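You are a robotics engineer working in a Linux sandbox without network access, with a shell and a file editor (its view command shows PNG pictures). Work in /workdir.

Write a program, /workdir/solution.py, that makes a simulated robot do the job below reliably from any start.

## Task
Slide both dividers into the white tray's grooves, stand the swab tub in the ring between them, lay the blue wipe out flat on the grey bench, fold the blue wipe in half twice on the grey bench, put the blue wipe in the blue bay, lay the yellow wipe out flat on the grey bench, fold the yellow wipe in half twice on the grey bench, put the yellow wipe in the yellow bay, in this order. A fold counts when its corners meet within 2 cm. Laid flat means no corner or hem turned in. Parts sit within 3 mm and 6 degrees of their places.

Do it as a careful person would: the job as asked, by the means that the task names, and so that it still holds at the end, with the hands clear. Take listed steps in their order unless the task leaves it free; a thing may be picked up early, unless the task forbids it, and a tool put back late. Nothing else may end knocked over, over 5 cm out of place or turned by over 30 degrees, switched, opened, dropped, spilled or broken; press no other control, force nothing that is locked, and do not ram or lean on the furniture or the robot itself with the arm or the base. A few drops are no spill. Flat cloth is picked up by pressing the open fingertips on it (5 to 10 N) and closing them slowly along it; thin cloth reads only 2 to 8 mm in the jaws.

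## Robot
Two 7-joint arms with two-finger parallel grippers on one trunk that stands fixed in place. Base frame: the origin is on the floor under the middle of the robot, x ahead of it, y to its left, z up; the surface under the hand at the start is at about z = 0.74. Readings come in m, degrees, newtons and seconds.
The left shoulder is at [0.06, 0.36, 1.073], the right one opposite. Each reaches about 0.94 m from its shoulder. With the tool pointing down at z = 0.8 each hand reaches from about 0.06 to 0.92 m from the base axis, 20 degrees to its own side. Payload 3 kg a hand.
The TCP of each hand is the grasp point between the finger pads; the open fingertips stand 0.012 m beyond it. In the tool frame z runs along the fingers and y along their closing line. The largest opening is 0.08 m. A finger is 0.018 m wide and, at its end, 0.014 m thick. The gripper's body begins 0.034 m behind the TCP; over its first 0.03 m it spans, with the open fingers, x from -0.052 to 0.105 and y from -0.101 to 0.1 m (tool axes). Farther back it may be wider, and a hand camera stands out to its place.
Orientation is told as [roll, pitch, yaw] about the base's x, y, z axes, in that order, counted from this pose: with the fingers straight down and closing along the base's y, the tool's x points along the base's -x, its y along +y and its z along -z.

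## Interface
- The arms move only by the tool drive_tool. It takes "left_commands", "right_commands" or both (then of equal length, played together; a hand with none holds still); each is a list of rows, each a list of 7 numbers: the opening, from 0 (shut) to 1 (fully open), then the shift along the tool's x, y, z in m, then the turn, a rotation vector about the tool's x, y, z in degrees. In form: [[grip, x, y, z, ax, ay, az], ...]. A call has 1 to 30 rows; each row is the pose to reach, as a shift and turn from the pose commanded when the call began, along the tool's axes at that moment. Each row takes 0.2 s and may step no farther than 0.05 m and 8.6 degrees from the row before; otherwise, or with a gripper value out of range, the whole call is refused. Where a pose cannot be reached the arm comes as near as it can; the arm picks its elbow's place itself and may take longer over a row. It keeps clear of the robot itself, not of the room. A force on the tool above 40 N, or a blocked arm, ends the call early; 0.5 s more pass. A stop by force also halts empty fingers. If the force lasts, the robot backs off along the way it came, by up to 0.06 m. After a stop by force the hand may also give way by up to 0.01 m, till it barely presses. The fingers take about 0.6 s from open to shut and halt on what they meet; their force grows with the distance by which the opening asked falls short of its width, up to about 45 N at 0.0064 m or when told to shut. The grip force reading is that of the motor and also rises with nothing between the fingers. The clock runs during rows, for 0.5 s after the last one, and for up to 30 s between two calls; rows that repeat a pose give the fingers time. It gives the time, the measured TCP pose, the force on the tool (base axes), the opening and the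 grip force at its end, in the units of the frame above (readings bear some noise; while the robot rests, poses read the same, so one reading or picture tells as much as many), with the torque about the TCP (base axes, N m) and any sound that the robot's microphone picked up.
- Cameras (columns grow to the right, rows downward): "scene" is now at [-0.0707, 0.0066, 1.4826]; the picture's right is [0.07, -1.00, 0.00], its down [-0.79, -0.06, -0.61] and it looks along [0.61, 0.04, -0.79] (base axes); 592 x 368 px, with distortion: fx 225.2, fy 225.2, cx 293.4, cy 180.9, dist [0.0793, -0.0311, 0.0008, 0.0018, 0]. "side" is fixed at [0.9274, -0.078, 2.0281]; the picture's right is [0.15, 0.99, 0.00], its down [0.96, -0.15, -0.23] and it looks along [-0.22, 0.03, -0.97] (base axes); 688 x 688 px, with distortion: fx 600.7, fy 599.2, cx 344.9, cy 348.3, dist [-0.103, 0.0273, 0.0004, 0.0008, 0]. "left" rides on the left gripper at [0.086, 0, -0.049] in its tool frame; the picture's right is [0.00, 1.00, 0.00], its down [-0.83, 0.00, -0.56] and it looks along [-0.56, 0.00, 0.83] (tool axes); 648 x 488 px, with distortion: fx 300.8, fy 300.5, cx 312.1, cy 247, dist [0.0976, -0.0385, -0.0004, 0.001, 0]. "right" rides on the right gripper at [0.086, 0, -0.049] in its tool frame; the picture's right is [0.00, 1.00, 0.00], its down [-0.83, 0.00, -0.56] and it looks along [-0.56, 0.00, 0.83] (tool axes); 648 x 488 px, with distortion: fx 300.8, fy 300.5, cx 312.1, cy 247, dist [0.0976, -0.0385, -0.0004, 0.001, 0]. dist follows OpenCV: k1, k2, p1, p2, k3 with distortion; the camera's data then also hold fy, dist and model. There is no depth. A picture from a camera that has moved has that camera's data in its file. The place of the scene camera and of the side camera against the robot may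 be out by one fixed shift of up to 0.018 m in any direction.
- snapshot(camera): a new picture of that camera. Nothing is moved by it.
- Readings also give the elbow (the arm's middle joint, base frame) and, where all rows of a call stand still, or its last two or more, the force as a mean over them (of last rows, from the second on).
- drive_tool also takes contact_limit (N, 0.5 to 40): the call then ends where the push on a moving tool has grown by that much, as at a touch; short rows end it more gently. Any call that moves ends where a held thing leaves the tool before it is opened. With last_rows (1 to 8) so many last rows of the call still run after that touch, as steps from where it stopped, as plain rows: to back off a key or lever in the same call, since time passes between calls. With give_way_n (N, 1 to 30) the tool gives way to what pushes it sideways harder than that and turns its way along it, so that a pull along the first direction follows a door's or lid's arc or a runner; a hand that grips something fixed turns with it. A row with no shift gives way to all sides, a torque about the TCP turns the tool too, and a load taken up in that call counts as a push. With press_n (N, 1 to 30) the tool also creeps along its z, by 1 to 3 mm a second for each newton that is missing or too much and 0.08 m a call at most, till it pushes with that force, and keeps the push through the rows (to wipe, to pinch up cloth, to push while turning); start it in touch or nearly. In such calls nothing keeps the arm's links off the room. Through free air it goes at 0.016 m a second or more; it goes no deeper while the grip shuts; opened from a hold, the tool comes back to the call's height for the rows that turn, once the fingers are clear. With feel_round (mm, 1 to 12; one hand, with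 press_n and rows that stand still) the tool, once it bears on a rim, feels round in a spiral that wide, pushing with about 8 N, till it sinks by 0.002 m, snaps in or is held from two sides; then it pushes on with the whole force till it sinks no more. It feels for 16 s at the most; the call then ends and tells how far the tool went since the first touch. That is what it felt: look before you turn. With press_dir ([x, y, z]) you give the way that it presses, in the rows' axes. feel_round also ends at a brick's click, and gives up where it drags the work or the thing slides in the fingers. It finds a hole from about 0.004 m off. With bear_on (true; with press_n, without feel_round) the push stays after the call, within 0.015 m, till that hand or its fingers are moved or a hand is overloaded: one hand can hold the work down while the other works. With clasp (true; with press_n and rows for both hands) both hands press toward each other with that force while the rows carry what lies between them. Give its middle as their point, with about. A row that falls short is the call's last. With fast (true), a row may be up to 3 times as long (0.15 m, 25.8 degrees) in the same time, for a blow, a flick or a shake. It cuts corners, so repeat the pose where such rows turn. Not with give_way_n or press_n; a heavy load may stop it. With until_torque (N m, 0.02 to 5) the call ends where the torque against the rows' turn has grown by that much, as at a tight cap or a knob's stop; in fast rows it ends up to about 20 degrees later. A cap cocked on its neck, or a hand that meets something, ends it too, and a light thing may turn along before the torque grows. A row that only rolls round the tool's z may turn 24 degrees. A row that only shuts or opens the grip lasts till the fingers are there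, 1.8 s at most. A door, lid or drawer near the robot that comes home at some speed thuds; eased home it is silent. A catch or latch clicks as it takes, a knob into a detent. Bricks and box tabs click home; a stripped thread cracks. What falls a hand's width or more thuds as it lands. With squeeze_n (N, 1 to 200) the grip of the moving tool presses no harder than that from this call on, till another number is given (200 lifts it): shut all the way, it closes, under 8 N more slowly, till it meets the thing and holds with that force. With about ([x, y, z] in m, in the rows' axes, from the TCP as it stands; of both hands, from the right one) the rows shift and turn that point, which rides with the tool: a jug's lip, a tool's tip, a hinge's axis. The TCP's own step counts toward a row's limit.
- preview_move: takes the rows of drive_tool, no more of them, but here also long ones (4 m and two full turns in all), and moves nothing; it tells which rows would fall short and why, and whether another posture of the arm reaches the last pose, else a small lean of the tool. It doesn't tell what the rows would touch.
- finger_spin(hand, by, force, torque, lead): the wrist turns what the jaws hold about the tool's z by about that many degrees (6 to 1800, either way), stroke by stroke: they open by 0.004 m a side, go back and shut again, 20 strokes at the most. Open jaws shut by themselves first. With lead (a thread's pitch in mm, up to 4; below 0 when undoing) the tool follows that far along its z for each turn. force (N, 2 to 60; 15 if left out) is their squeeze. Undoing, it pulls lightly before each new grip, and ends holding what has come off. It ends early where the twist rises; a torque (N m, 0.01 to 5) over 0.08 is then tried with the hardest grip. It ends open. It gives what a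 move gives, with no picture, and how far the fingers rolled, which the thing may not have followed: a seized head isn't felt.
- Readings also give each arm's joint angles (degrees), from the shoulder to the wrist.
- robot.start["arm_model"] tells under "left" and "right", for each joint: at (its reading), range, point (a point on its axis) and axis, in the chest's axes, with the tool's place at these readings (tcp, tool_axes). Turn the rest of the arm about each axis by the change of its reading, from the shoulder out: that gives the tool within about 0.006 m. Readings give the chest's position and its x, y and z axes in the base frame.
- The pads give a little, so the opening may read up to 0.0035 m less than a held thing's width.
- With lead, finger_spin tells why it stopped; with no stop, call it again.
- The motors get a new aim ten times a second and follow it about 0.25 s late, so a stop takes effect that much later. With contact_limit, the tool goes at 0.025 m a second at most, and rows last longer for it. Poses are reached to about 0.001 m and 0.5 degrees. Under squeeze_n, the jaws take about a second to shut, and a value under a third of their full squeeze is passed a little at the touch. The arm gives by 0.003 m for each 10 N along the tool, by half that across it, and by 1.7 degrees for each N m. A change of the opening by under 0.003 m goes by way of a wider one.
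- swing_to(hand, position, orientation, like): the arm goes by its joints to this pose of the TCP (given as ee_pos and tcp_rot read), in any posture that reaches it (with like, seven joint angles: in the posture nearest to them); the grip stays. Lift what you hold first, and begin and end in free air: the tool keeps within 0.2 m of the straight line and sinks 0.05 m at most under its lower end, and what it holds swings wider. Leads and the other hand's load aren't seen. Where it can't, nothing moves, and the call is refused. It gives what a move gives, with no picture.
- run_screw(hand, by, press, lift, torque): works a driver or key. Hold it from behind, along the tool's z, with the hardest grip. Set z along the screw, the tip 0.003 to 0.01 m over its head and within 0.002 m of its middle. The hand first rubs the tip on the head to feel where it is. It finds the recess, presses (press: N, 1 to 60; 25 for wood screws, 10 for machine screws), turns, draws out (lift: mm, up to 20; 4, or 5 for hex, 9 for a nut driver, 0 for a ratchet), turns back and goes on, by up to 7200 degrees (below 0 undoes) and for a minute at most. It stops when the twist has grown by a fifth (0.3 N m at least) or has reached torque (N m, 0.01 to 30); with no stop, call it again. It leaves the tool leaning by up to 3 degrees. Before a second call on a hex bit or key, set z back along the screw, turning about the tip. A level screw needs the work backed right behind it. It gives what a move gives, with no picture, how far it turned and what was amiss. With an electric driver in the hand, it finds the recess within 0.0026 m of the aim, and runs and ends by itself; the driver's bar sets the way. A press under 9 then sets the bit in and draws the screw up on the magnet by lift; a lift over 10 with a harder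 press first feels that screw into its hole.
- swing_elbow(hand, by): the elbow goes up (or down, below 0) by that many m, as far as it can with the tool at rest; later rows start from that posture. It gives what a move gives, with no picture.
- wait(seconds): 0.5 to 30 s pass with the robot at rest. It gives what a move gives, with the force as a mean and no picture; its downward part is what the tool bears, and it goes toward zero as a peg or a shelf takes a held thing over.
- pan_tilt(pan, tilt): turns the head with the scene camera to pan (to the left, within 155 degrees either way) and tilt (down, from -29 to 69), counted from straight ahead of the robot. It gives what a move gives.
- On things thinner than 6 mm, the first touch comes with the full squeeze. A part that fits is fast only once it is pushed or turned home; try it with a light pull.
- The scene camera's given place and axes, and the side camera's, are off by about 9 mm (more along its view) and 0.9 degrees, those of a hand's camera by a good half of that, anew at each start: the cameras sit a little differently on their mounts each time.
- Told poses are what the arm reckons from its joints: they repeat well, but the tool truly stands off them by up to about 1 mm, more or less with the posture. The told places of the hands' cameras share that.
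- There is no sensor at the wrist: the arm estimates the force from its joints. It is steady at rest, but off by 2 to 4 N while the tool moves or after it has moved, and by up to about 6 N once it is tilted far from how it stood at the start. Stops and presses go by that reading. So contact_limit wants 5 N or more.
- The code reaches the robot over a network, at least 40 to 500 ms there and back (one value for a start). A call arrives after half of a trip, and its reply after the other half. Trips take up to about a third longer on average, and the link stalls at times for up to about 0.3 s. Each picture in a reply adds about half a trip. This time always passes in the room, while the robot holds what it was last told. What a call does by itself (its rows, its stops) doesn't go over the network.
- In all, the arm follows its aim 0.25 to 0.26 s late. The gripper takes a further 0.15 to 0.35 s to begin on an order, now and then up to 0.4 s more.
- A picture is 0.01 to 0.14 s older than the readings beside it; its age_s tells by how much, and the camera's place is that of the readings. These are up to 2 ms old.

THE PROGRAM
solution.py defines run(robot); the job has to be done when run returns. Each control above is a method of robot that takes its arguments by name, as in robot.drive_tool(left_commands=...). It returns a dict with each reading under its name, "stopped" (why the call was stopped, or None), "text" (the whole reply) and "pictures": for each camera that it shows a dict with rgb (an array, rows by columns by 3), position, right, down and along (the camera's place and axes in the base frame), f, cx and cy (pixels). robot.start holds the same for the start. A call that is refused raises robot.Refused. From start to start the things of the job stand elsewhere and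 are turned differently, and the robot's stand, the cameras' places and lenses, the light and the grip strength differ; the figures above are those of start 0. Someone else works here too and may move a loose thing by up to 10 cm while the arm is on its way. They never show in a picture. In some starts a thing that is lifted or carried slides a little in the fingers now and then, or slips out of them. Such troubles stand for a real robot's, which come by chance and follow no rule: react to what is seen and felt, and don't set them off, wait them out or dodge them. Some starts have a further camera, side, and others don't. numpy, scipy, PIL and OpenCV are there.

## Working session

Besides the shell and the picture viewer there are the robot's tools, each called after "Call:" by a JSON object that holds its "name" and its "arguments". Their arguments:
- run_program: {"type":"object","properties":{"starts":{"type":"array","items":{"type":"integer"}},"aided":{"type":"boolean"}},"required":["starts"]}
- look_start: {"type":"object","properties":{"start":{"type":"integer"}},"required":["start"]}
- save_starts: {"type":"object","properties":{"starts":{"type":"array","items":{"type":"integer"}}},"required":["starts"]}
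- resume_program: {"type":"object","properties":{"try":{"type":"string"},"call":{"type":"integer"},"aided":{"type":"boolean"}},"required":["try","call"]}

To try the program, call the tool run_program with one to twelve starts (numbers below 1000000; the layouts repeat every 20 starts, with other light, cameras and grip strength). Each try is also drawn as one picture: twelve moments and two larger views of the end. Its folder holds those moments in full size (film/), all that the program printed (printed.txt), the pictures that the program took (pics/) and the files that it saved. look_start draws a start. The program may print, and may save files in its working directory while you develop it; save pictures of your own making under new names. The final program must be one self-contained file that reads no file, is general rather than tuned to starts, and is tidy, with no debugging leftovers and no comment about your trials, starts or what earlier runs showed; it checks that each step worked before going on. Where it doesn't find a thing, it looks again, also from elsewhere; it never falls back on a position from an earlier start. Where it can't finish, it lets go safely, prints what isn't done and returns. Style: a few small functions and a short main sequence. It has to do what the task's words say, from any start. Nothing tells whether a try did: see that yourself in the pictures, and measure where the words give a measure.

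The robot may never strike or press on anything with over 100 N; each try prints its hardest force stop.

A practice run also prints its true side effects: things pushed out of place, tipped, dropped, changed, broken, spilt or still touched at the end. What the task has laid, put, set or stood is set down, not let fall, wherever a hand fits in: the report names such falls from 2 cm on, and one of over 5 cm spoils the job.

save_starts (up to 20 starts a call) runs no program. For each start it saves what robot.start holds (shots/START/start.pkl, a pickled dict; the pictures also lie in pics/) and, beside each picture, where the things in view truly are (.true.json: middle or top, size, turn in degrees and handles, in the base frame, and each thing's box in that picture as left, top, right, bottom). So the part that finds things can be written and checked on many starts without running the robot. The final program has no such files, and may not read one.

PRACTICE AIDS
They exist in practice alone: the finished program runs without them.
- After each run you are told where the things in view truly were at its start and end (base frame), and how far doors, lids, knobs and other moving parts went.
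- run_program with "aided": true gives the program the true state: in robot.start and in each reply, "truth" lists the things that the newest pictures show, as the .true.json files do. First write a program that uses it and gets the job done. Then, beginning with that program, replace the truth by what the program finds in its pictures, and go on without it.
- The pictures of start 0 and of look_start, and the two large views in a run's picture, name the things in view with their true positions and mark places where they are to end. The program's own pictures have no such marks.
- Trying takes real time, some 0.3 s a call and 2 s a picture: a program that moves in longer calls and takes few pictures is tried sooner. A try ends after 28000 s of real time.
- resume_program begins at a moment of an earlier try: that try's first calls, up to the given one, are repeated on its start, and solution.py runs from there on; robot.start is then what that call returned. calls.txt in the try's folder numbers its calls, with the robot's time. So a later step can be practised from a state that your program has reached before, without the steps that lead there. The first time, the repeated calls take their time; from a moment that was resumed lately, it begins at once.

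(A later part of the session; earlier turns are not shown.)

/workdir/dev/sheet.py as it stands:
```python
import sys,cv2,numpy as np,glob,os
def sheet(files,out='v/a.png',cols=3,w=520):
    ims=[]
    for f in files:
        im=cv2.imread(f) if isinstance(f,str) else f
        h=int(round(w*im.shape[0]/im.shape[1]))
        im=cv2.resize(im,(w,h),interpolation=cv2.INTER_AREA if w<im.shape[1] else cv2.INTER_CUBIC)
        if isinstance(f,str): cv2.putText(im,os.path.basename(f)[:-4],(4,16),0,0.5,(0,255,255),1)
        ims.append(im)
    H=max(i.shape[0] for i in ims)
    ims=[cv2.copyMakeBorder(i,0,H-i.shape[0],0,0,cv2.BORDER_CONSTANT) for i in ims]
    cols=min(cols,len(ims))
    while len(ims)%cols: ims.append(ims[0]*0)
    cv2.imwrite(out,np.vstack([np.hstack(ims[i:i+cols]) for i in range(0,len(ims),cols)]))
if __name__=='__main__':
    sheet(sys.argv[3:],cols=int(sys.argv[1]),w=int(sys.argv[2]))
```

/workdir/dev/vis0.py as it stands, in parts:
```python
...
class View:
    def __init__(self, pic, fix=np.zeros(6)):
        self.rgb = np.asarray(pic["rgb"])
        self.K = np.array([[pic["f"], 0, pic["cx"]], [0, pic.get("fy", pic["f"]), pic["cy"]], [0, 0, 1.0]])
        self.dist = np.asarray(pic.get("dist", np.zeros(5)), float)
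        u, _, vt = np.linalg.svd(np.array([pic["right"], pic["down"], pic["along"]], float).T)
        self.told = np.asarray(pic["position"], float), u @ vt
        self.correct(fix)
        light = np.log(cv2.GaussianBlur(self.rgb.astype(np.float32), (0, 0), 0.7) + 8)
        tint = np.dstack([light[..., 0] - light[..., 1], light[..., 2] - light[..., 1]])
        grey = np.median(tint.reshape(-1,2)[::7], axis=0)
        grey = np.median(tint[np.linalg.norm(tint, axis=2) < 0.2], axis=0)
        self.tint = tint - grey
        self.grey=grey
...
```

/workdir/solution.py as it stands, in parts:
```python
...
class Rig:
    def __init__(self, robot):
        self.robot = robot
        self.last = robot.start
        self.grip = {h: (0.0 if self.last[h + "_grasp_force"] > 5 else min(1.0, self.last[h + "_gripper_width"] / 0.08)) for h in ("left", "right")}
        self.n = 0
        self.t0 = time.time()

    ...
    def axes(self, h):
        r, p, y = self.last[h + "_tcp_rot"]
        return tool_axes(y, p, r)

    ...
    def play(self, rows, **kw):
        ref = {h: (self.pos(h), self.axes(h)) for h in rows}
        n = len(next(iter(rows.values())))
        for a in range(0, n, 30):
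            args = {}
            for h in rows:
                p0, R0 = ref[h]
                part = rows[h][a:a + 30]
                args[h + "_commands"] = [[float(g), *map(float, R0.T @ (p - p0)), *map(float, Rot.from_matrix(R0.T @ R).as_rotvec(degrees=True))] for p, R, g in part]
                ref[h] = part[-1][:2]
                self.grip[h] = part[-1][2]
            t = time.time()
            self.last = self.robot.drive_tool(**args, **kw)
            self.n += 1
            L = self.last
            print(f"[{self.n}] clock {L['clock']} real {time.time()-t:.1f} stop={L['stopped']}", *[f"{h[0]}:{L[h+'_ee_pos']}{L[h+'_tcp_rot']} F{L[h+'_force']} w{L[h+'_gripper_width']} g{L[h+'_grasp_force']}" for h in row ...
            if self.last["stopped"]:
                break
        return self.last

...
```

View /workdir/v/a.png

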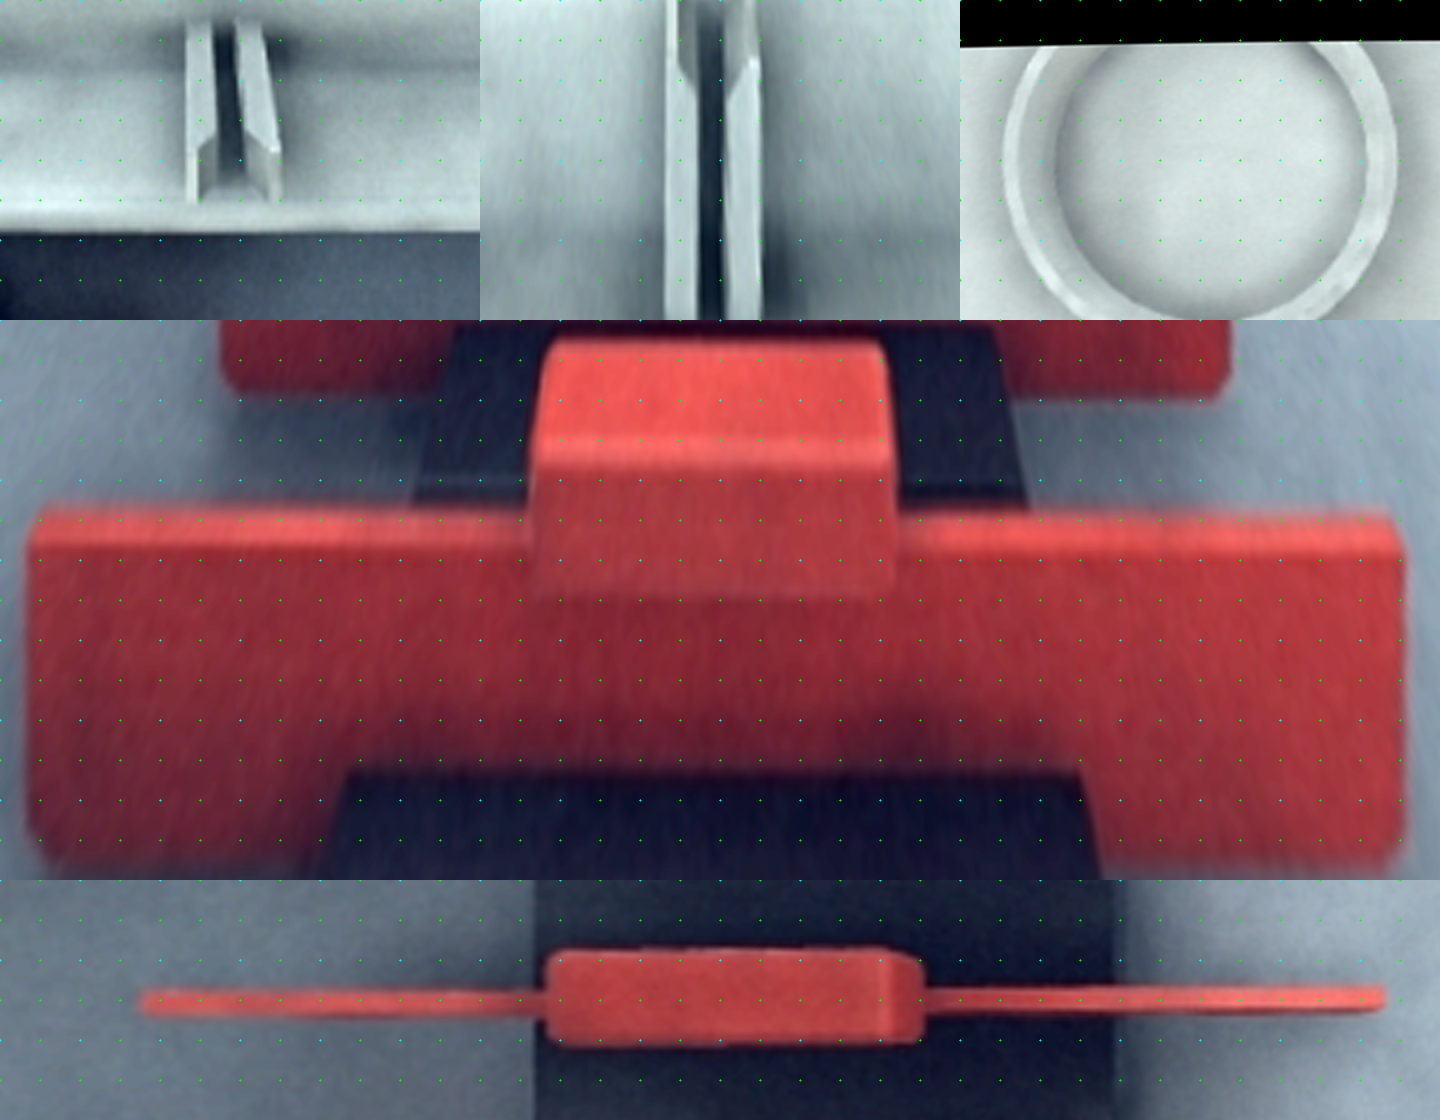

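```bash
mkdir -p /workdir/src; cd /workdir/src; cat > a_core.py <<'EOF'
"""Stocks a cleaning-kit tray: two dividers, a swab tub and two folded wipes."""
from itertools import combinations, product

import cv2
import numpy as np
from scipy.optimize import least_squares
from scipy.spatial import ConvexHull
from scipy.spatial.transform import Rotation

HANDS = ("left", "right")
SIDE = {"left": 1, "right": -1}
UP = np.array([0.0, 0.0, 1.0])
BENCH = 0.74            # height of the bench top
FINGERTIP = 0.012       # fingertips beyond the TCP
OPEN = 0.08             # largest opening of a hand


class Failed(Exception):
    """A step that could not be done."""


# ---------------------------------------------------------------- geometry

def unit(v):
    return np.asarray(v, float) / (np.linalg.norm(v, axis=-1, keepdims=True) + 1e-12)


def gap(a, b):
    return np.linalg.norm(np.asarray(a)[..., :2] - np.asarray(b)[..., :2], axis=-1)


def heading(v):
    return np.degrees(np.arctan2(v[1], v[0]))


def wrap(angle, period=360):
    return (angle + period / 2) % period - period / 2


def at_height(p, z):
    return np.array([p[0], p[1], z], float)


def frame(position, yaw=0.0, pitch=0.0, roll=0.0):
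    pose = np.eye(4)
    pose[:3, :3] = Rotation.from_euler("xyz", [roll, pitch, yaw], degrees=True).as_matrix()
    pose[:3, 3] = position
    return pose


FINGERS_DOWN = np.diag([-1.0, 1.0, -1.0, 1.0])


def tool(position, yaw=0.0, pitch=0.0, roll=0.0):
    """A pose of the TCP; with no angles its fingers point down and close along y."""
    return frame(position, yaw, pitch, roll) @ FINGERS_DOWN


def shifted(pose, by):
    return frame(by) @ pose


def nudged(pose, by):
    """The pose shifted and turned (rotation vector) in its own axes."""
    change = frame(by[:3])
    change[:3, :3] = Rotation.from_rotvec(by[3:]).as_matrix()
    return pose @ change


def placed(pose, points):
    return np.asarray(points, float) @ pose[:3, :3].T + pose[:3, 3]


def box(xs, ys, zs):
    return np.array(list(product(xs, ys, zs)), float)


def disc(radius, z=0.0, count=32):
    turn = np.linspace(0, 2 * np.pi, count, endpoint=False)
    return np.c_[radius * np.cos(turn), radius * np.sin(turn), np.full(count, z)]


# ---------------------------------------------------------------- pictures

CONTRAST = {"blue": (-1, 0, 1), "yellow": (0.5, 0.5, -1), "red": (1, -1, 0), "green": (-0.5, 1, -0.5)}


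class View:
    """A picture with its camera; fix is the error of the camera's told pose."""

    def __init__(self, picture, fix):
        self.lens = np.array([[picture["f"], 0, picture["cx"]],
                              [0, picture.get("fy", picture["f"]), picture["cy"]], [0, 0, 1.0]])
        self.dist = np.asarray(picture.get("dist", np.zeros(5)), float)
        self.told = frame(picture["position"])
        axes = np.array([picture["right"], picture["down"], picture["along"]], float).T
        self.told[:3, :3] = Rotation.from_matrix(axes).as_matrix()
        self.pose = nudged(self.told, fix)
        rgb = np.asarray(picture["rgb"], np.float32) + 8
        ratios = (rgb / rgb[..., 1:2])[::4, ::4].reshape(-1, 3)
        greys = ratios[np.ptp(ratios, axis=1) < 0.25]
        self.rgb = rgb / np.median(greys if len(greys) else ratios, axis=0)

    def rays(self, pixels):
        flat = cv2.undistortPointsIter(np.asarray(pixels, float).reshape(-1, 1, 2), self.lens,
                                       self.dist, None, None, (3, 30, 1e-6))[:, 0]
        return np.c_[flat, np.ones(len(flat))]

    def on_plane(self, pixels, z):
        eye, ways = self.pose[:3, 3], self.rays(pixels) @ self.pose[:3, :3].T
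        return eye + ways * ((z - eye[2]) / np.minimum(ways[:, 2:], -0.05))

    def pixels(self, points):
        seen = placed(np.linalg.inv(self.pose), points)
        x, y = np.moveaxis(seen[..., :2] / np.maximum(seen[..., 2:], 1e-3), -1, 0)
        k1, k2, p1, p2, k3 = self.dist
        r = np.minimum(x * x + y * y, 2.5)
        bend = 1 + r * (k1 + r * (k2 + r * k3))
        bent = np.stack([x * bend + 2 * p1 * x * y + p2 * (r + 2 * x * x),
                         y * bend + 2 * p2 * x * y + p1 * (r + 2 * y * y)], -1)
        return bent * np.diag(self.lens)[:2] + self.lens[:2, 2]

    def mask(self, colour):
        light = np.log(cv2.GaussianBlur(self.rgb, (0, 0), 0.8))
        red, blue = light[..., 0] - light[..., 1], light[..., 2] - light[..., 1]
        return {"blue": (blue - red > 0.18) & (blue > 0.02) & (red < -0.04),
                "yellow": (blue < -0.2) & (red > -0.04) & (red < -blue),
                "red": red - np.abs(blue) > 0.22,
                "green": (red < -0.22) & (blue < -0.1)}[colour]

    def blobs(self, colour, least=12):
        """The connected patches of a colour as masks, the largest first."""
        _, labels, stats, _ = cv2.connectedComponentsWithStats(self.mask(colour).astype(np.uint8))
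        order = 1 + np.argsort(-stats[1:, cv2.CC_STAT_AREA])
        return [labels == k for k in order[:12] if stats[k, cv2.CC_STAT_AREA] >= least]

    def middle(self, blob, z):
        return self.on_plane(np.argwhere(blob).mean(0)[::-1], z)[0]

    def edge(self, blob, colour):
        """Rays through the outline of a patch, to a fraction of a pixel."""
        rim = outline(blob)
        along = unit(np.roll(rim, -3, 0) - np.roll(rim, 3, 0))
        outward = np.c_[-along[:, 1], along[:, 0]]
        probes = (rim[:, None] + np.linspace(-3, 3, 25)[:, None] * outward[:, None]).astype(np.float32)
        profile = cv2.remap(self.rgb @ np.float32(CONTRAST[colour]), probes, None, cv2.INTER_LINEAR)
        profile -= profile[:, -3:].mean(1, keepdims=True)
        step = np.maximum(profile[:, :3].mean(1), 1e-3)
        offset = np.clip(profile / step[:, None], 0, 1).sum(1) / 4 - 3.125
        keep = (rim > 4).all(1) & (rim < np.array(blob.shape[::-1]) - 5).all(1) & (step > np.median(step) / 2)
        return self.rays(rim + offset[:, None] * outward)[keep][::2]


def outline(mask):
    contours = cv2.findContours(mask.astype(np.uint8), cv2.RETR_EXTERNAL, cv2.CHAIN_APPROX_NONE)[0]
    return max(contours, key=cv2.contourArea)[:, 0].astype(float)


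def misfit(camera, rays, solids):
    """By how many pixels each ray passes outside the silhouette of convex solids."""
    gaps = []
    for solid in solids:
        seen = placed(np.linalg.inv(camera), solid)
        sides = ConvexHull(seen[:, :2] / np.maximum(seen[:, 2:], 0.01), qhull_options="QJ").equations
        gaps.append((rays @ sides.T).max(1))
    return 300 * np.min(gaps, axis=0)


def solve(residuals, spread):
    """Robust fit of parameters expected within spread of zero; gives them and the share that fits."""
    spread = np.asarray(spread, float)
    x = np.ones(len(spread))
    for scale in (8.0, 2.0, 0.7):
        x = least_squares(lambda x: np.r_[residuals((x - 1) * spread), x - 1], x, loss="cauchy",
                          f_scale=scale, diff_step=1e-4, max_nfev=15, ftol=1e-4).x
    return (x - 1) * spread, np.mean(np.abs(residuals((x - 1) * spread)) < 1.5)


# ---------------------------------------------------------------- the robot

class Rig:
    """The robot, moved by poses in the base frame."""

    def __init__(self, robot):
        self.robot = robot
        self.state = robot.start
        self.fix = {camera: np.zeros(6) for camera in HANDS + ("scene",)}
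        self.opening = {hand: min(self.width(hand), OPEN) for hand in HANDS}

    def pose(self, hand):
        roll, pitch, yaw = self.state[hand + "_tcp_rot"]
        return tool(self.state[hand + "_ee_pos"], yaw, pitch, roll)

    def place(self, hand):
        return self.pose(hand)[:3, 3]

    def width(self, hand):
        return self.state[hand + "_gripper_width"]

    def look(self, camera):
        return View(self.robot.snapshot(camera=camera)["pictures"][camera], self.fix[camera])

    def follow(self, paths, step=0.04, **options):
        """Leads each hand through its poses, all in step; gives why it stopped early, if it did."""
        marks = {hand: np.array([coordinates(hand, pose) for pose in [self.pose(hand), *path]])
                 for hand, path in paths.items()}
        legs = np.abs(np.diff(list(marks.values()), axis=1))
        counts = np.maximum(np.linalg.norm(legs[..., :3], axis=2) / step, legs[..., 3:].sum(2) / 8.4)
        ends = np.r_[0, np.cumsum(np.maximum(1, np.ceil(counts.max(0))))]
        rows = {hand: [tool(c[:3], *c[3:]) for c in
                       np.transpose([np.interp(np.arange(ends[-1] + 1), ends, m) for m in marks[hand].T])]
                for hand in paths}
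        for first in range(0, int(ends[-1]), 30):
            commands = {hand + "_commands": [row(self.opening[hand], poses[first], pose)
                                             for pose in poses[first + 1:first + 31]]
                        for hand, poses in rows.items()}
            self.state = self.robot.drive_tool(**commands, **options)
            if self.state["stopped"]:
                break
        return self.state["stopped"]

    def move(self, hand, *poses, **options):
        return self.follow({hand: poses}, **options)

    def grip(self, hands, opening, rows=1, **options):
        """Brings the fingers of the hands to an opening, over so many rows."""
        commands = {}
        for hand in hands:
            widths = np.linspace(self.opening[hand], opening, rows + 1)[1:]
            commands[hand + "_commands"] = [row(w, np.eye(4), np.eye(4)) for w in [*widths, opening]]
            self.opening[hand] = opening
        self.state = self.robot.drive_tool(**commands, **options)

    def travel(self, hand, pose, clear=0.15):
        """Goes to a pose by way of a height that is clear of the things on the bench."""
        ends = [self.pose(hand), pose]
        over = [shifted(end, UP * max(0.0, BENCH + clear - end[2, 3])) for end in ends]
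        stopped = self.move(hand, *over, pose)
        return not stopped and np.linalg.norm(self.place(hand) - pose[:3, 3]) < 0.006


def coordinates(hand, pose):
    """Position, yaw, pitch and roll of a tool pose, the yaw within the wrist's range."""
    roll, pitch, yaw = Rotation.from_matrix((pose @ FINGERS_DOWN)[:3, :3]).as_euler("xyz", degrees=True)
    middle = -55 * SIDE[hand]
    return np.r_[pose[:3, 3], middle + wrap(yaw - middle), pitch, roll]


def row(opening, start, pose):
    change = np.linalg.inv(start) @ pose
    turn = Rotation.from_matrix(change[:3, :3]).as_rotvec(degrees=True)
    return np.r_[np.clip(opening / OPEN, 0, 1), change[:3, 3], turn].tolist()


def viewpoint(target, distance, yaw, pitch):
    """The tool pose whose camera looks at the target from that far."""
    pose = tool(target, yaw, pitch)
    return pose @ frame(-np.array([0.086, 0, -0.049]) - distance * np.array([-0.563, 0, 0.826]))


def stretch(hand, pose):
    """Distance from the shoulder to the wrist; the arm is straight at 0.72."""
    axis = pose[:3, 2]
    arm = pose[:3, 3] - 0.207 * axis - [0.06, 0.36 * SIDE[hand], 1.073]
    return np.linalg.norm(arm - 0.088 * unit(arm - (arm @ axis) * axis))


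def reaching(hand, position, yaw, rise=0.1):
    """The most upright tool pose at a position from which the hand can still rise."""
    for lean in range(0, 55, 5):
        pose = tool(position, yaw, -lean)
        if max(stretch(hand, pose), stretch(hand, shifted(pose, rise * UP))) < 0.69 + lean / 2000:
            break
    return pose
EOF
cat > b_parts.py <<'EOF'


# ---------------------------------------------------------------- the tray and its parts

FLOOR = BENCH + 0.004                       # top of the tray's floor
BAY = {"blue": 0.111, "yellow": -0.111}     # middles of the bays, along the tray
GROOVES = (-0.029, 0.029)
LABEL = (box((-0.0527, 0.0527), (-0.0527, 0.0527), (0,))[:, None] + disc(0.007, count=16)).reshape(-1, 3)
DIVIDER = [np.r_[box((-0.0015, 0.0015), (-0.0848, 0.0848), (0.004, 0.039)),
                 box((-0.0015, 0.0015), (-0.081, 0.081), (0.0,))],
           box((-0.006, 0.006), (-0.022, 0.022), (0.039, 0.057))]
LID = [np.r_[disc(0.021, 0.074), disc(0.021, 0.09)]]
ON_BENCH = np.array([0.02, 0.02, 1e-5, 1e-5, 1e-5, 0.3])    # how a standing thing may differ from a guess


def over_bench(point):
    return 0.2 < point[0] < 1.03 and abs(point[1]) < 0.7


def spot(view, colour, z, least=12):
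    """The patches of a colour over the bench, each with its middle."""
    found = [(view.middle(blob, z), blob) for blob in view.blobs(colour, least)]
    return [(middle, blob) for middle, blob in found if over_bench(middle)]


def guess_tray(view):
    """The tray's rough pose: a blue and a yellow label with white floor between them."""
    best, brightest = None, 1.15 * np.median(view.rgb)
    for (blue, _), (yellow, _) in product(spot(view, "blue", FLOOR, 40), spot(view, "yellow", FLOOR, 40)):
        pose = frame((blue + yellow) / 2, heading(blue - yellow) - 90)
        floor = view.pixels(placed(pose, box((-0.05, -0.04, 0.04, 0.05), (-0.01, 0, 0.01), (0,))))
        light = np.median(cv2.remap(view.rgb, np.float32([floor]), None, cv2.INTER_LINEAR).min(2))
        if abs(gap(blue, yellow) - 2 * BAY["blue"]) < 0.035 and light > brightest:
            best, brightest = pose, light
    return best


def label_edges(view, tray):
    edges = []
    for colour, y in BAY.items():
        near = [blob for middle, blob in spot(view, colour, FLOOR, 400)
                if gap(middle, placed(tray, [0, y, 0])) < 0.065]
        if near:
            edges.append((view, view.edge(near[0], colour), LABEL + [0, y, 0]))
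    return edges


def calibrate(rig, hand, tray, poses, doubt):
    """Fits the hand camera's mounting error and the tray's pose to the labels seen from the poses."""
    edges = []
    for pose in poses:
        rig.travel(hand, pose)
        edges += label_edges(rig.look(hand), tray)
    if len(edges) <= len(poses):
        return None

    def residuals(x):
        return np.concatenate([misfit(nudged(view.told, x[:6]), rays, [placed(nudged(tray, x[6:]), label)])
                               for view, rays, label in edges])

    x, share = solve(residuals, [0.003] * 3 + [0.004] * 3 + [doubt, doubt, 1e-4, 1e-6, 1e-6, 5 * doubt])
    print("calib", hand, np.round(x, 4), share)  # DEV
    if share < 0.7:
        return None
    rig.fix[hand] = x[:6]
    return nudged(tray, x[6:])


def find_tray(rig):
    """Finds the tray and calibrates the right hand's camera on it."""
    for lookout in (None, (0.6, -0.3, BENCH), (0.6, -0.1, BENCH)):
        if lookout:
            rig.travel("right", viewpoint(lookout, 0.45, 0, 15))
        tray = guess_tray(rig.look("right" if lookout else "scene"))
        if tray is not None:
            poses = [viewpoint(tray[:3, 3], *how) for how in ((0.3, -65, 10), (0.25, 0, 0), (0.3, 65, 10), (0.33, 0, 22))]
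            tray = calibrate(rig, "right", tray, poses, 0.02)
        if tray is not None:
            return tray
    raise Failed("the tray was not found")


def fit_things(view, colour, blobs, model, guesses, spread):
    """Refines the poses of like things by the outlines of their patches; gives them and the share that fits."""
    rays = np.concatenate([view.edge(blob, colour) for blob in blobs] + [np.empty((0, 3))])
    if len(rays) < 20:
        return guesses, 0.0

    def poses(x):
        return [nudged(guess, part) for guess, part in zip(guesses, x.reshape(-1, 6))]

    x, share = solve(lambda x: misfit(view.pose, rays, [placed(p, solid) for p in poses(x) for solid in model]),
                     np.tile(spread, len(guesses)))
    print("fit", colour, [np.round(coordinates("right", p @ FINGERS_DOWN), 4).tolist() for p in poses(x)], round(share, 2))  # DEV
    return poses(x), share


def in_tray(tray, point):
    return (np.abs(placed(np.linalg.inv(tray), point)[:2]) < (0.09, 0.195)).all()


def dividers_in_rest(view, tray, count):
    """Poses of the dividers that stand in the rest, the nearest first."""
    blobs = [blob for middle, blob in spot(view, "red", BENCH + 0.03, 150) if not in_tray(tray, middle)]
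    if not blobs:
        return []
    points = view.on_plane(np.argwhere(np.any(blobs, 0))[::5, ::-1], BENCH + 0.03)
    yaw = wrap(heading(np.linalg.eigh(np.cov(points[:, :2].T))[1][:, 0]), 180)
    rest = frame(at_height(points.mean(0), BENCH + 0.006), yaw)
    guesses = [rest @ frame([0.044 * (k - (count - 1) / 2), 0, 0]) for k in range(count)]
    poses, share = fit_things(view, "red", blobs, DIVIDER, guesses, ON_BENCH)
    return poses if share > 0.6 else []


def take_divider(rig, tray, count):
    rig.opening["right"] = OPEN
    rig.travel("right", viewpoint(placed(tray, [0.17, 0, 0]), 0.36, 0, 0))
    poses = dividers_in_rest(rig.look("right"), tray, count)
    for _ in range(4):
        if not poses:
            return None
        divider = poses[0]
        grasp = reaching("right", placed(divider, [0, 0, 0.055]), heading(divider[:3, 0]))
        hover = grasp @ frame([0, 0, -0.06])
        if gap(hover[:3, 3], rig.place("right")) < 0.008:
            break
        rig.travel("right", hover, 0.11)
        poses = dividers_in_rest(rig.look("right"), tray, count)
    rig.opening["right"] = 0.062
    rig.move("right", hover, grasp, step=0.02)
    rig.grip(["right"], 0.0)
    held = np.linalg.inv(rig.pose("right")) @ divider
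    if not 0.038 < rig.width("right") < 0.047:
        return None
    rig.move("right", shifted(rig.pose("right"), 0.03 * UP), step=0.01)
    rig.move("right", shifted(rig.pose("right"), 0.07 * UP))
    return held


def held_divider(rig, held):
    view = rig.look("right")
    guess = rig.pose("right") @ held
    (pose,), share = fit_things(view, "red", view.blobs("red", 1000)[:1], DIVIDER, [guess], [0.002] * 3 + [0.03, 0.002, 0.03])
    return np.linalg.inv(rig.pose("right")) @ pose


def insert_divider(rig, tray, groove, count):
    held = take_divider(rig, tray, count)
    if held is None:
        raise Failed("no divider")
    seat = tray @ frame([0, groove, 0], -90)
    rig.travel("right", shifted(seat, 0.075 * UP) @ np.linalg.inv(held), 0.16)
    new = held_divider(rig, held)
    print("in hand change", np.round(coordinates("right", np.linalg.inv(held) @ new @ FINGERS_DOWN), 4))  # DEV
    goal = seat @ np.linalg.inv(held)
    rig.move("right", shifted(goal, 0.046 * UP), step=0.02)
    rig.look("right")
    rig.move("right", shifted(goal, 0.044 * UP), shifted(goal, -0.003 * UP), contact_limit=10)
    print("depth short", rig.place("right") - goal[:3, 3])  # DEV
    rig.grip(["right"], 0.06)
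    rig.move("right", shifted(rig.pose("right"), 0.1 * UP))


def standing_tub(view):
    lids = spot(view, "green", BENCH + 0.085, 100)
    if not lids:
        return None
    middle, blob = lids[0]
    (pose,), share = fit_things(view, "green", [blob], LID, [frame(at_height(middle, BENCH))], ON_BENCH * [1, 1, 1, 1, 1, 1e-4])
    return pose if share > 0.5 else None


def stand_tub(rig, tray):
    rig.opening["right"] = OPEN
    lids = spot(rig.look("scene"), "green", BENCH + 0.08, 4)
    rig.travel("right", viewpoint(lids[0][0] if lids else (0.8, -0.05, BENCH), 0.3, 20, -10), 0.18)
    tub = standing_tub(rig.look("right"))
    for _ in range(4):
        if tub is None:
            raise Failed("no tub")
        grasp = reaching("right", placed(tub, [0, 0, 0.081]), heading(tub[:2, 3] - [0.06, -0.36]))
        hover = grasp @ frame([0, 0, -0.06])
        if gap(hover[:3, 3], rig.place("right")) < 0.008:
            break
        rig.travel("right", hover, 0.13)
        tub = standing_tub(rig.look("right"))
    rig.move("right", hover, grasp, step=0.02)
    rig.grip(["right"], 0.0)
    held = np.linalg.inv(rig.pose("right")) @ tub
    rig.look("right")
    goal = frame(tray[:3, 3], -60) @ np.linalg.inv(held)
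    rig.travel("right", shifted(goal, 0.075 * UP), 0.165)
    rig.look("right")
    rig.move("right", shifted(goal, 0.02 * UP), step=0.02)
    rig.look("right")
    rig.move("right", shifted(goal, 0.018 * UP), shifted(goal, -0.003 * UP), contact_limit=7)
    print("depth short", rig.place("right") - goal[:3, 3])  # DEV
    rig.grip(["right"], 0.06)
    rig.move("right", shifted(rig.pose("right"), 0.1 * UP))
EOF
cat > ../dev/harness.py <<'EOF'


# ================= development harness =================
import builtins, time, pickle, traceback
_log = None
def print(*a, **k):
    global _log
    if _log is None:
        _log = open("log.txt", "w")
    builtins.print(*a, **k, file=_log); _log.flush()
np.set_printoptions(precision=4, suppress=True, linewidth=200)
VIEWS = []
class Spy:
    def __init__(self, robot):
        self._r = robot; self.start = robot.start; self.Refused = robot.Refused; self.n = 0; self.truth = robot.start.get("truth"); self.last = robot.start
        self.elbow = [0, 0]
    def __getattr__(self, name):
        f = getattr(self._r, name)
        def call(**kw):
            r = f(**kw); self.n += 1
            if r.get("truth") is not None and name == "snapshot": self.truth = r["truth"]
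            if name == "snapshot":
                p = dict(r["pictures"][kw["camera"]]); p.pop("rgb")
                VIEWS.append(dict(n=self.n, cam=kw["camera"], pic=p, truth=r.get("truth"), fix=RIG.fix.get(kw["camera"]) if RIG else None, state={k: v for k, v in self.last.items() if k[:5] in ("left_", "right")}))
                print(f"[{self.n}] snap {kw['camera']} #{len(VIEWS)-1}")
            elif "clock" in r and "left_ee_pos" in r:
                self.last = r
                self.elbow = [max(self.elbow[0], r["left_elbow"][1]), min(self.elbow[1], r["right_elbow"][1])]
                hs = [h for h in HANDS if h + "_commands" in kw or kw.get("hand") == h]
                o = {k: v for k, v in kw.items() if "commands" not in k}
                extra = [l for l in r["text"].split("\n") if not l.startswith(("left_", "right_", "clock", "chest", "head", "left joints", "right joints"))]
                print(f"[{self.n}] t{r['clock']} {name if name != 'drive_tool' else ''}{o or ''}", *[f"{h[0]}:{r[h+'_ee_pos']}{r[h+'_tcp_rot']} F{r[h+'_force']} w{r[h+'_gripper_width']} ey{r[h+'_elbow'][1]:.2f} j{[int(j) for j in r[h+'_joint angles']]}".replace(", ", ",") for h in hs], *[" !! " + e[:150] for e in extra])
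            else:
                print(f"[{self.n}] {name}", r["text"][:300])
            return r
        return call
RIG = None
def true(name, rig=None):
    if RIG.robot.truth is None: return []
    RIG.robot.snapshot(camera="side")
    return [t for t in RIG.robot.truth if t["name"] == name]
def note(*a):
    print(*a); builtins.print(*a)
def run(robot):
    global RIG
    t = time.time()
    spy = Spy(robot)
    RIG = Rig(spy)
    try:
        experiment(RIG)
    except Exception:
        note(traceback.format_exc()[-600:])
    pickle.dump(VIEWS, open("views.pkl", "wb"))
    note("real", round(time.time() - t), "elbows", spy.elbow)
EOF
cat > ../dev/x_parts.py <<'EOF'

def experiment(rig):
    tray = find_tray(rig)
    print("tray", tray[:3, 3], heading(tray[:3, 0]))
    insert_divider(rig, tray, GROOVES[0], 2)
    insert_divider(rig, tray, GROOVES[1], 1)
    stand_tub(rig, tray)
    rig.travel("right", tool([0.4, -0.4, 1.05]))
    over = placed(tray, [-0.04, 0.15, 0.2])
    calibrate(rig, "left", tray, [tool(over, -20), tool(over, -85, -10), tool(over, -150)], 0.0005)
EOF
cat > ../mk.sh <<'EOF'
#!/bin/bash
cd /workdir; cat src/[a-y]_*.py dev/harness.py dev/$1 > solution.py; python3 -m py_compile solution.py; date
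EOF
chmod +x ../mk.sh; cat > ../dev/off.py <<'EOF'
import glob,pickle,json,sys,os
for f in sorted(glob.glob('/workdir/src/[a-y]_*.py')): exec(open(f).read())
np.set_printoptions(precision=4,suppress=True,linewidth=200)
sys.path.insert(0,'/workdir/dev')
from sheet import sheet
def load(run):
    d=glob.glob(f'/workdir/runs/{run}')[0]
    V=pickle.load(open(d+'/views.pkl','rb'))
    files=sorted([f for f in glob.glob(d+'/pics/*.png')],key=lambda f:int(os.path.basename(f).split('_')[0]))
    files=files[len(files)-len(V):]
    for v,f in zip(V,files):
        assert v['cam'] in f,(v['cam'],f)
        v['file']=f
    return V
def view(v):
    return View(dict(v['pic'],rgb=cv2.imread(v['file'])[...,::-1]),v['fix'] if v['fix'] is not None else np.zeros(6))
EOF
cat > ../dev/t3.py <<'EOF'
from off import *
import time
for s in range(20):
    d=pickle.load(open(f'../shots/{s}/start.pkl','rb'))
    v=View(d['pictures']['scene'],np.zeros(6))
    t=guess_tray(v); print(s,None if t is None else (t[:3,3],heading(t[:3,0]).round(1)),[m for m,b in spot(v,'green',0.82,4)])
for s in (0,2):
    T,out=pickle.load(open(f'../runs/003_start{s}/views.pkl','rb'))
    x=pickle.load(open(f'cal{s}.pkl','rb'))
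    print(T['red divider'][0]['centre'],T['red divider'][1]['centre'],T['red divider'][0]['yaw']+90,T['swab tub'][0]['centre'])
    for o in out:
        if o[1]=='div':
            t=time.time()
            v=View(o[2],x[:6]); dividers_in_rest(v,frame(x[6:9]),2); standing_tub(v); print(time.time()-t)
EOF
cd ../dev; python3 t3.py; ../mk.sh x_parts.py
```

```text
0 (array([ 0.6371, -0.2964,  0.744 ]), np.float64(-0.8)) [array([ 0.7945, -0.0558,  0.82  ]), array([0.9382, 0.0351, 0.82  ])]
1 (array([ 0.6662, -0.3064,  0.744 ]), np.float64(-0.5)) [array([ 0.811 , -0.0628,  0.82  ]), array([0.9806, 0.0296, 0.82  ])]
2 (array([ 0.6364, -0.2902,  0.744 ]), np.float64(-1.2)) [array([ 0.8621, -0.0324,  0.82  ]), array([0.9517, 0.0417, 0.82  ])]
3 (array([ 0.6207, -0.2814,  0.744 ]), np.float64(0.1)) [array([ 0.7722, -0.1474,  0.82  ]), array([ 1.0235, -0.2629,  0.82  ]), array([0.9362, 0.0545, 0.82  ])]
4 (array([ 0.6314, -0.293 ,  0.744 ]), np.float64(-0.0)) [array([ 0.7666, -0.0094,  0.82  ]), array([0.9495, 0.0447, 0.82  ])]
5 (array([ 0.6645, -0.2859,  0.744 ]), np.float64(-1.0)) [array([ 0.9064, -0.0273,  0.82  ]), array([0.985 , 0.0501, 0.82  ])]
6 (array([ 0.6424, -0.3168,  0.744 ]), np.float64(-0.9)) [array([ 0.8804, -0.1234,  0.82  ]), array([0.9596, 0.0218, 0.82  ])]
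7 (array([ 0.6234, -0.2977,  0.744 ]), np.float64(0.8)) [array([ 0.8072, -0.0074,  0.82  ]), array([ 1.0044, -0.2719,  0.82  ]), array([0.9172, 0.0385, 0.82  ])]
8 (array([ 0.6393, -0.2898,  0.744 ]), np.float64(0.2)) [array([0.7635, 0.0224, 0.82  ]), array([ 1.0298, -0.2717,  0.82  ]), array([0.9441, 0.0434, 0.82  ])]
9 (array([ 0.7306, -0.4851,  0.744 ]), np.float64(-132.1)) [array([ 0.7449, -0.0465,  0.82  ]), array([0.9288, 0.0376, 0.82  ])]
10 (array([ 0.651 , -0.2926,  0.744 ]), np.float64(0.6)) [array([ 0.7886, -0.0111,  0.82  ]), array([0.9658, 0.0471, 0.82  ])]
11 (array([ 0.6627, -0.3036,  0.744 ]), np.float64(0.5)) [array([ 0.6986, -0.0192,  0.82  ]), array([0.9663, 0.03  , 0.82  ])]
12 (array([ 0.6532, -0.3015,  0.744 ]), np.float64(-0.3)) [array([ 0.9062, -0.1094,  0.82  ]), array([0.967 , 0.0298, 0.82  ])]
13 (array([ 0.6493, -0.3494,  0.744 ]), np.float64(0.2)) [array([ 0.7269, -0.0892,  0.82  ]), array([0.9597, 0.0017, 0.82  ])]
14 (array([ 0.6464, -0.3024,  0.744 ]), np.float64(1.2)) [array([ 0.7369, -0.0345,  0.82  ]), array([0.9539, 0.0405, 0.82  ])]
15 (array([ 0.649 , -0.2846,  0.744 ]), np.float64(-0.6)) [array([ 0.7544, -0.0066,  0.82  ]), array([0.9622, 0.0505, 0.82  ])]
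16 (array([ 0.7069, -0.4815,  0.744 ]), np.float64(-131.6)) [array([ 0.8166, -0.0468,  0.82  ]), array([0.9009, 0.0384, 0.82  ])]
17 (array([ 0.6518, -0.2911,  0.744 ]), np.float64(1.6)) [array([ 0.8046, -0.1109,  0.82  ]), array([0.9559, 0.0519, 0.82  ])]
18 (array([ 0.6481, -0.3256,  0.744 ]), np.float64(0.1)) [array([ 0.7794, -0.0582,  0.82  ]), array([0.9559, 0.0162, 0.82  ])]
19 (array([ 0.6658, -0.3201,  0.744 ]), np.float64(-1.6)) [array([ 0.819, -0.098,  0.82 ]), array([1.005 , 0.0202, 0.82  ])]
[0.792, -0.352, 0.774] [0.836, -0.346, 0.774] 7.0 [0.794, -0.056, 0.785]
fit red [[0.7913, -0.3514, 0.746, 6.7577, 0.0, 0.0], [0.8349, -0.3462, 0.746, 6.771, 0.0, -0.0]] 0.72
fit green [[0.9743, -0.3898, 0.74, -0.0, 0.0, -0.0]] 0.27
0.13932418823242188
fit red [[0.7914, -0.3516, 0.746, 6.7118, 0.0, 0.0], [0.8352, -0.3464, 0.746, 6.6886, -0.0, -0.0]] 0.87
0.10235476493835449
[0.787, -0.265, 0.774] [0.83, -0.254, 0.774] 15.0 [0.857, -0.039, 0.785]
fit red [[0.7872, -0.2653, 0.746, 14.8721, -0.0, -0.0], [0.8293, -0.2537, 0.746, 14.8246, -0.0, -0.0]] 0.84
fit green [[0.8572, -0.0387, 0.74, -0.0, 0.0, -0.0]] 0.51
0.1269974708557129
fit red [[0.7872, -0.2649, 0.746, 14.8628, -0.0, -0.0], [0.8294, -0.2532, 0.746, 14.8466, -0.0, -0.0]] 0.81
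0.10586190223693848
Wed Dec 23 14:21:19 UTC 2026
```

```bash
cd /workdir; python3 - <<'EOF'
import re
p='src/b_parts.py'; s=open(p).read()
s=s.replace('''    for (blue, _), (yellow, _) in product(spot(view, "blue", FLOOR, 40), spot(view, "yellow", FLOOR, 40)):
''','''    labels = [[middle for middle, blob in spot(view, colour, FLOOR, 40) if 0.007 < view.area(blob, FLOOR) < 0.018]
              for colour in BAY]
    for blue, yellow in product(*labels):
''').replace("return pose if share > 0.5 else None","return pose if share > 0.3 else None")
open(p,'w').write(s)
p='src/a_core.py'; s=open(p).read()
s=s.replace('''    def edge(self''','''    def area(self, blob, z):
        return cv2.contourArea(np.float32(self.on_plane(outline(blob), z)[:, :2]))

    def edge(self''')
open(p,'w').write(s)
EOF
cd dev; python3 t3.py | sed -n '10p;17p' | cut -c1-70; ../mk.sh x_parts.py
```

```text
9 (array([ 0.6401, -0.2946,  0.744 ]), np.float64(0.8)) [array([ 0.744
16 (array([ 0.6171, -0.2946,  0.744 ]), np.float64(1.2)) [array([ 0.81
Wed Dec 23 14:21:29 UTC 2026
```

Call:
{"name": "run_program", "arguments": {"starts": [0,12,13,17]}}

```text
start 0: the program ran to its end; ended at 93 s after 61 calls; force stops 0; side effects: none; picture: runs/004_start0/film.png
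truly, at the start (base frame, m): red divider middle [0.792, -0.352, 0.774], turned -83.0 degrees; red divider middle [0.836, -0.346, 0.774], turned -83.0 degrees; swab tub middle [0.794, -0.056, 0.785], turned -125.0 degrees; blue wipe middle [0.674, 0.419, 0.758], its own corners [[0.61, 0.477, 0.741], [0.615, 0.39, 0.741], [0.664, 0.314, 0.741], [0.759, 0.481, 0.745]], 32% lying open; grey bench top [0.62, 0.052, 0.74], turned -90.0 degrees; blue bay top [0.64, -0.187, 0.744], turned 180.0 degrees; yellow wipe middle [0.702, 0.123, 0.755], its own corners [[0.743, 0.062, 0.741], [0.78, 0.173, 0.764], [0.65, 0.233, 0.741], [0.632, 0.016, 0.745]], 43% lying open; yellow bay top [0.64, -0.409, 0.744], turned 180.0 degrees; white tray middle [0.64, -0.298, 0.762], turned 180.0 degrees; black slotted rest middle [0.814, -0.349, 0.75], turned -83.0 degrees
truly, at the end (base frame, m): red divider middle [0.639, -0.327, 0.772], turned 180.0 degrees; red divider middle [0.639, -0.27, 0.772], turned 180.0 degrees; swab tub middle [0.639, -0.298, 0.789], turned 175.0 degrees; blue wipe middle [0.674, 0.419, 0.758], its own corners [[0.61, 0.477, 0.741], [0.615, 0.39, 0.741], [0.664, 0.314, 0.741], [0.759, 0.481, 0.745]], 32% lying open; grey bench top [0.62, 0.052, 0.74], turned -90.0 degrees; blue bay top [0.64, -0.187, 0.744], turned 180.0 degrees; yellow wipe middle [0.702, 0.123, 0.755], its own corners [[0.743, 0.062, 0.741], [0.78, 0.173, 0.764], [0.65, 0.233, 0.741], [0.632, 0.016, 0.745]], 43% lying open; yellow bay top [0.639, -0.409, 0.744], turned 180.0 degrees; white tray middle [0.64, -0.298, 0.762], turned 180.0 degrees; black slotted rest middle [0.814, -0.349, 0.75], turned -83.0 degrees
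real 112 elbows [0.345, -0.4299]

start 12: the program ran to its end; ended at 104 s after 61 calls; force stops 0; side effects: none; picture: runs/004_start12/film.png
truly, at the start (base frame, m): red divider middle [0.8, -0.335, 0.774], turned -89.0 degrees; red divider middle [0.844, -0.335, 0.774], turned -89.0 degrees; swab tub middle [0.89, -0.102, 0.785], turned 155.0 degrees; blue wipe middle [0.629, 0.415, 0.758], its own corners [[0.563, 0.418, 0.741], [0.585, 0.337, 0.741], [0.665, 0.319, 0.741], [0.689, 0.509, 0.746]], 36% lying open; grey bench top [0.62, 0.052, 0.74], turned -90.0 degrees; blue bay top [0.64, -0.187, 0.744], turned 180.0 degrees; yellow wipe middle [0.722, 0.075, 0.755], its own corners [[0.782, 0.024, 0.744], [0.783, 0.16, 0.756], [0.674, 0.155, 0.741], [0.692, -0.044, 0.745]], 39% lying open; yellow bay top [0.64, -0.409, 0.744], turned 180.0 degrees; white tray middle [0.64, -0.298, 0.762], turned 180.0 degrees; black slotted rest middle [0.822, -0.335, 0.75], turned -89.0 degrees
truly, at the end (base frame, m): red divider middle [0.639, -0.328, 0.772], turned 180.0 degrees; red divider middle [0.64, -0.27, 0.772], turned -180.0 degrees; swab tub middle [0.64, -0.298, 0.789], turned 94.0 degrees; blue wipe middle [0.629, 0.415, 0.758], its own corners [[0.563, 0.418, 0.741], [0.585, 0.337, 0.741], [0.665, 0.319, 0.741], [0.689, 0.509, 0.746]], 36% lying open; grey bench top [0.62, 0.052, 0.74], turned -90.0 degrees; blue bay top [0.64, -0.188, 0.744], turned 180.0 degrees; yellow wipe middle [0.722, 0.075, 0.755], its own corners [[0.782, 0.024, 0.744], [0.783, 0.16, 0.756], [0.674, 0.155, 0.741], [0.692, -0.044, 0.745]], 39% lying open; yellow bay top [0.639, -0.41, 0.744], turned 180.0 degrees; white tray middle [0.64,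 -0.299, 0.762], turned 180.0 degrees; black slotted rest middle [0.822, -0.335, 0.75], turned -89.0 degrees
real 131 elbows [0.3391, -0.3579]

start 13: the program ran to its end; ended at 82 s after 61 calls; force stops 0; side effects: none; picture: runs/004_start13/film.png
truly, at the start (base frame, m): red divider middle [0.806, -0.373, 0.774], turned -117.0 degrees; red divider middle [0.845, -0.394, 0.774], turned -117.0 degrees; swab tub middle [0.716, -0.089, 0.785], turned -150.0 degrees; blue wipe middle [0.717, 0.312, 0.758], its own corners [[0.645, 0.371, 0.744], [0.645, 0.277, 0.741], [0.7, 0.226, 0.743], [0.807, 0.375, 0.746]], 34% lying open; grey bench top [0.62, 0.002, 0.74], turned -90.0 degrees; blue bay top [0.64, -0.237, 0.744], turned 180.0 degrees; yellow wipe middle [0.721, 0.026, 0.756], its own corners [[0.733, -0.03, 0.741], [0.812, 0.035, 0.773], [0.68, 0.143, 0.741], [0.634, -0.059, 0.742]], 40% lying open; yellow bay top [0.64, -0.459, 0.744], turned 180.0 degrees; white tray middle [0.64, -0.348, 0.762], turned 180.0 degrees; black slotted rest middle [0.825, -0.383, 0.75], turned -117.0 degrees
truly, at the end (base frame, m): red divider middle [0.639, -0.378, 0.772], turned -180.0 degrees; red divider middle [0.638, -0.32, 0.772], turned 180.0 degrees; swab tub middle [0.639, -0.348, 0.789], turned 150.0 degrees; blue wipe middle [0.717, 0.312, 0.758], its own corners [[0.645, 0.371, 0.744], [0.645, 0.277, 0.741], [0.7, 0.226, 0.743], [0.807, 0.375, 0.746]], 34% lying open; grey bench top [0.62, 0.002, 0.74], turned -90.0 degrees; blue bay top [0.639, -0.238, 0.744], turned 180.0 degrees; yellow wipe middle [0.721, 0.026, 0.756], its own corners [[0.733, -0.03, 0.741], [0.812, 0.035, 0.773], [0.68, 0.143, 0.741], [0.634, -0.059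, 0.742]], 40% lying open; yellow bay top [0.639, -0.46, 0.744], turned 180.0 degrees; white tray middle [0.639, -0.349, 0.762], turned 180.0 degrees; black slotted rest middle [0.825, -0.383, 0.75], turned -117.0 degrees
real 106 elbows [0.3362, -0.4272]

start 17: the program ran to its end; ended at 96 s after 61 calls; force stops 0; side effects: none; picture: runs/004_start17/film.png
truly, at the start (base frame, m): red divider middle [0.856, -0.325, 0.774], turned -53.0 degrees; red divider middle [0.891, -0.299, 0.774], turned -53.0 degrees; swab tub middle [0.793, -0.125, 0.785], turned 86.0 degrees; blue wipe middle [0.652, 0.39, 0.758], its own corners [[0.584, 0.457, 0.741], [0.569, 0.367, 0.741], [0.661, 0.302, 0.743], [0.733, 0.456, 0.745]], 33% lying open; grey bench top [0.62, 0.052, 0.74], turned -90.0 degrees; blue bay top [0.64, -0.187, 0.744], turned 180.0 degrees; yellow wipe middle [0.72, 0.12, 0.757], its own corners [[0.754, 0.069, 0.743], [0.795, 0.185, 0.758], [0.707, 0.203, 0.741], [0.666, 0.018, 0.744]], 37% lying open; yellow bay top [0.64, -0.409, 0.744], turned 180.0 degrees; white tray middle [0.64, -0.298, 0.762], turned 180.0 degrees; black slotted rest middle [0.873, -0.312, 0.75], turned -53.0 degrees
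truly, at the end (base frame, m): red divider middle [0.639, -0.329, 0.772], turned -180.0 degrees; red divider middle [0.64, -0.271, 0.772], turned -180.0 degrees; swab tub middle [0.64, -0.299, 0.789], turned 26.0 degrees; blue wipe middle [0.652, 0.39, 0.758], its own corners [[0.584, 0.457, 0.741], [0.569, 0.367, 0.741], [0.661, 0.302, 0.743], [0.733, 0.456, 0.745]], 33% lying open; grey bench top [0.62, 0.052, 0.74], turned -90.0 degrees; blue bay top [0.639, -0.189, 0.744], turned -180.0 degrees; yellow wipe middle [0.72, 0.12, 0.757], its own corners [[0.754, 0.069, 0.743], [0.795, 0.185, 0.758], [0.707, 0.203, 0.741], [0.666, 0.018, 0.744]], 37% lying open; yellow bay top [0.64, -0.411, 0.744], turned -180.0 degrees; white tray middle [0.64, -0.3, 0.762], turned -180.0 degrees; black slotted rest middle [0.874, -0.312, 0.75], turned -53.0 degrees
real 118 elbows [0.3401, -0.4021]
```

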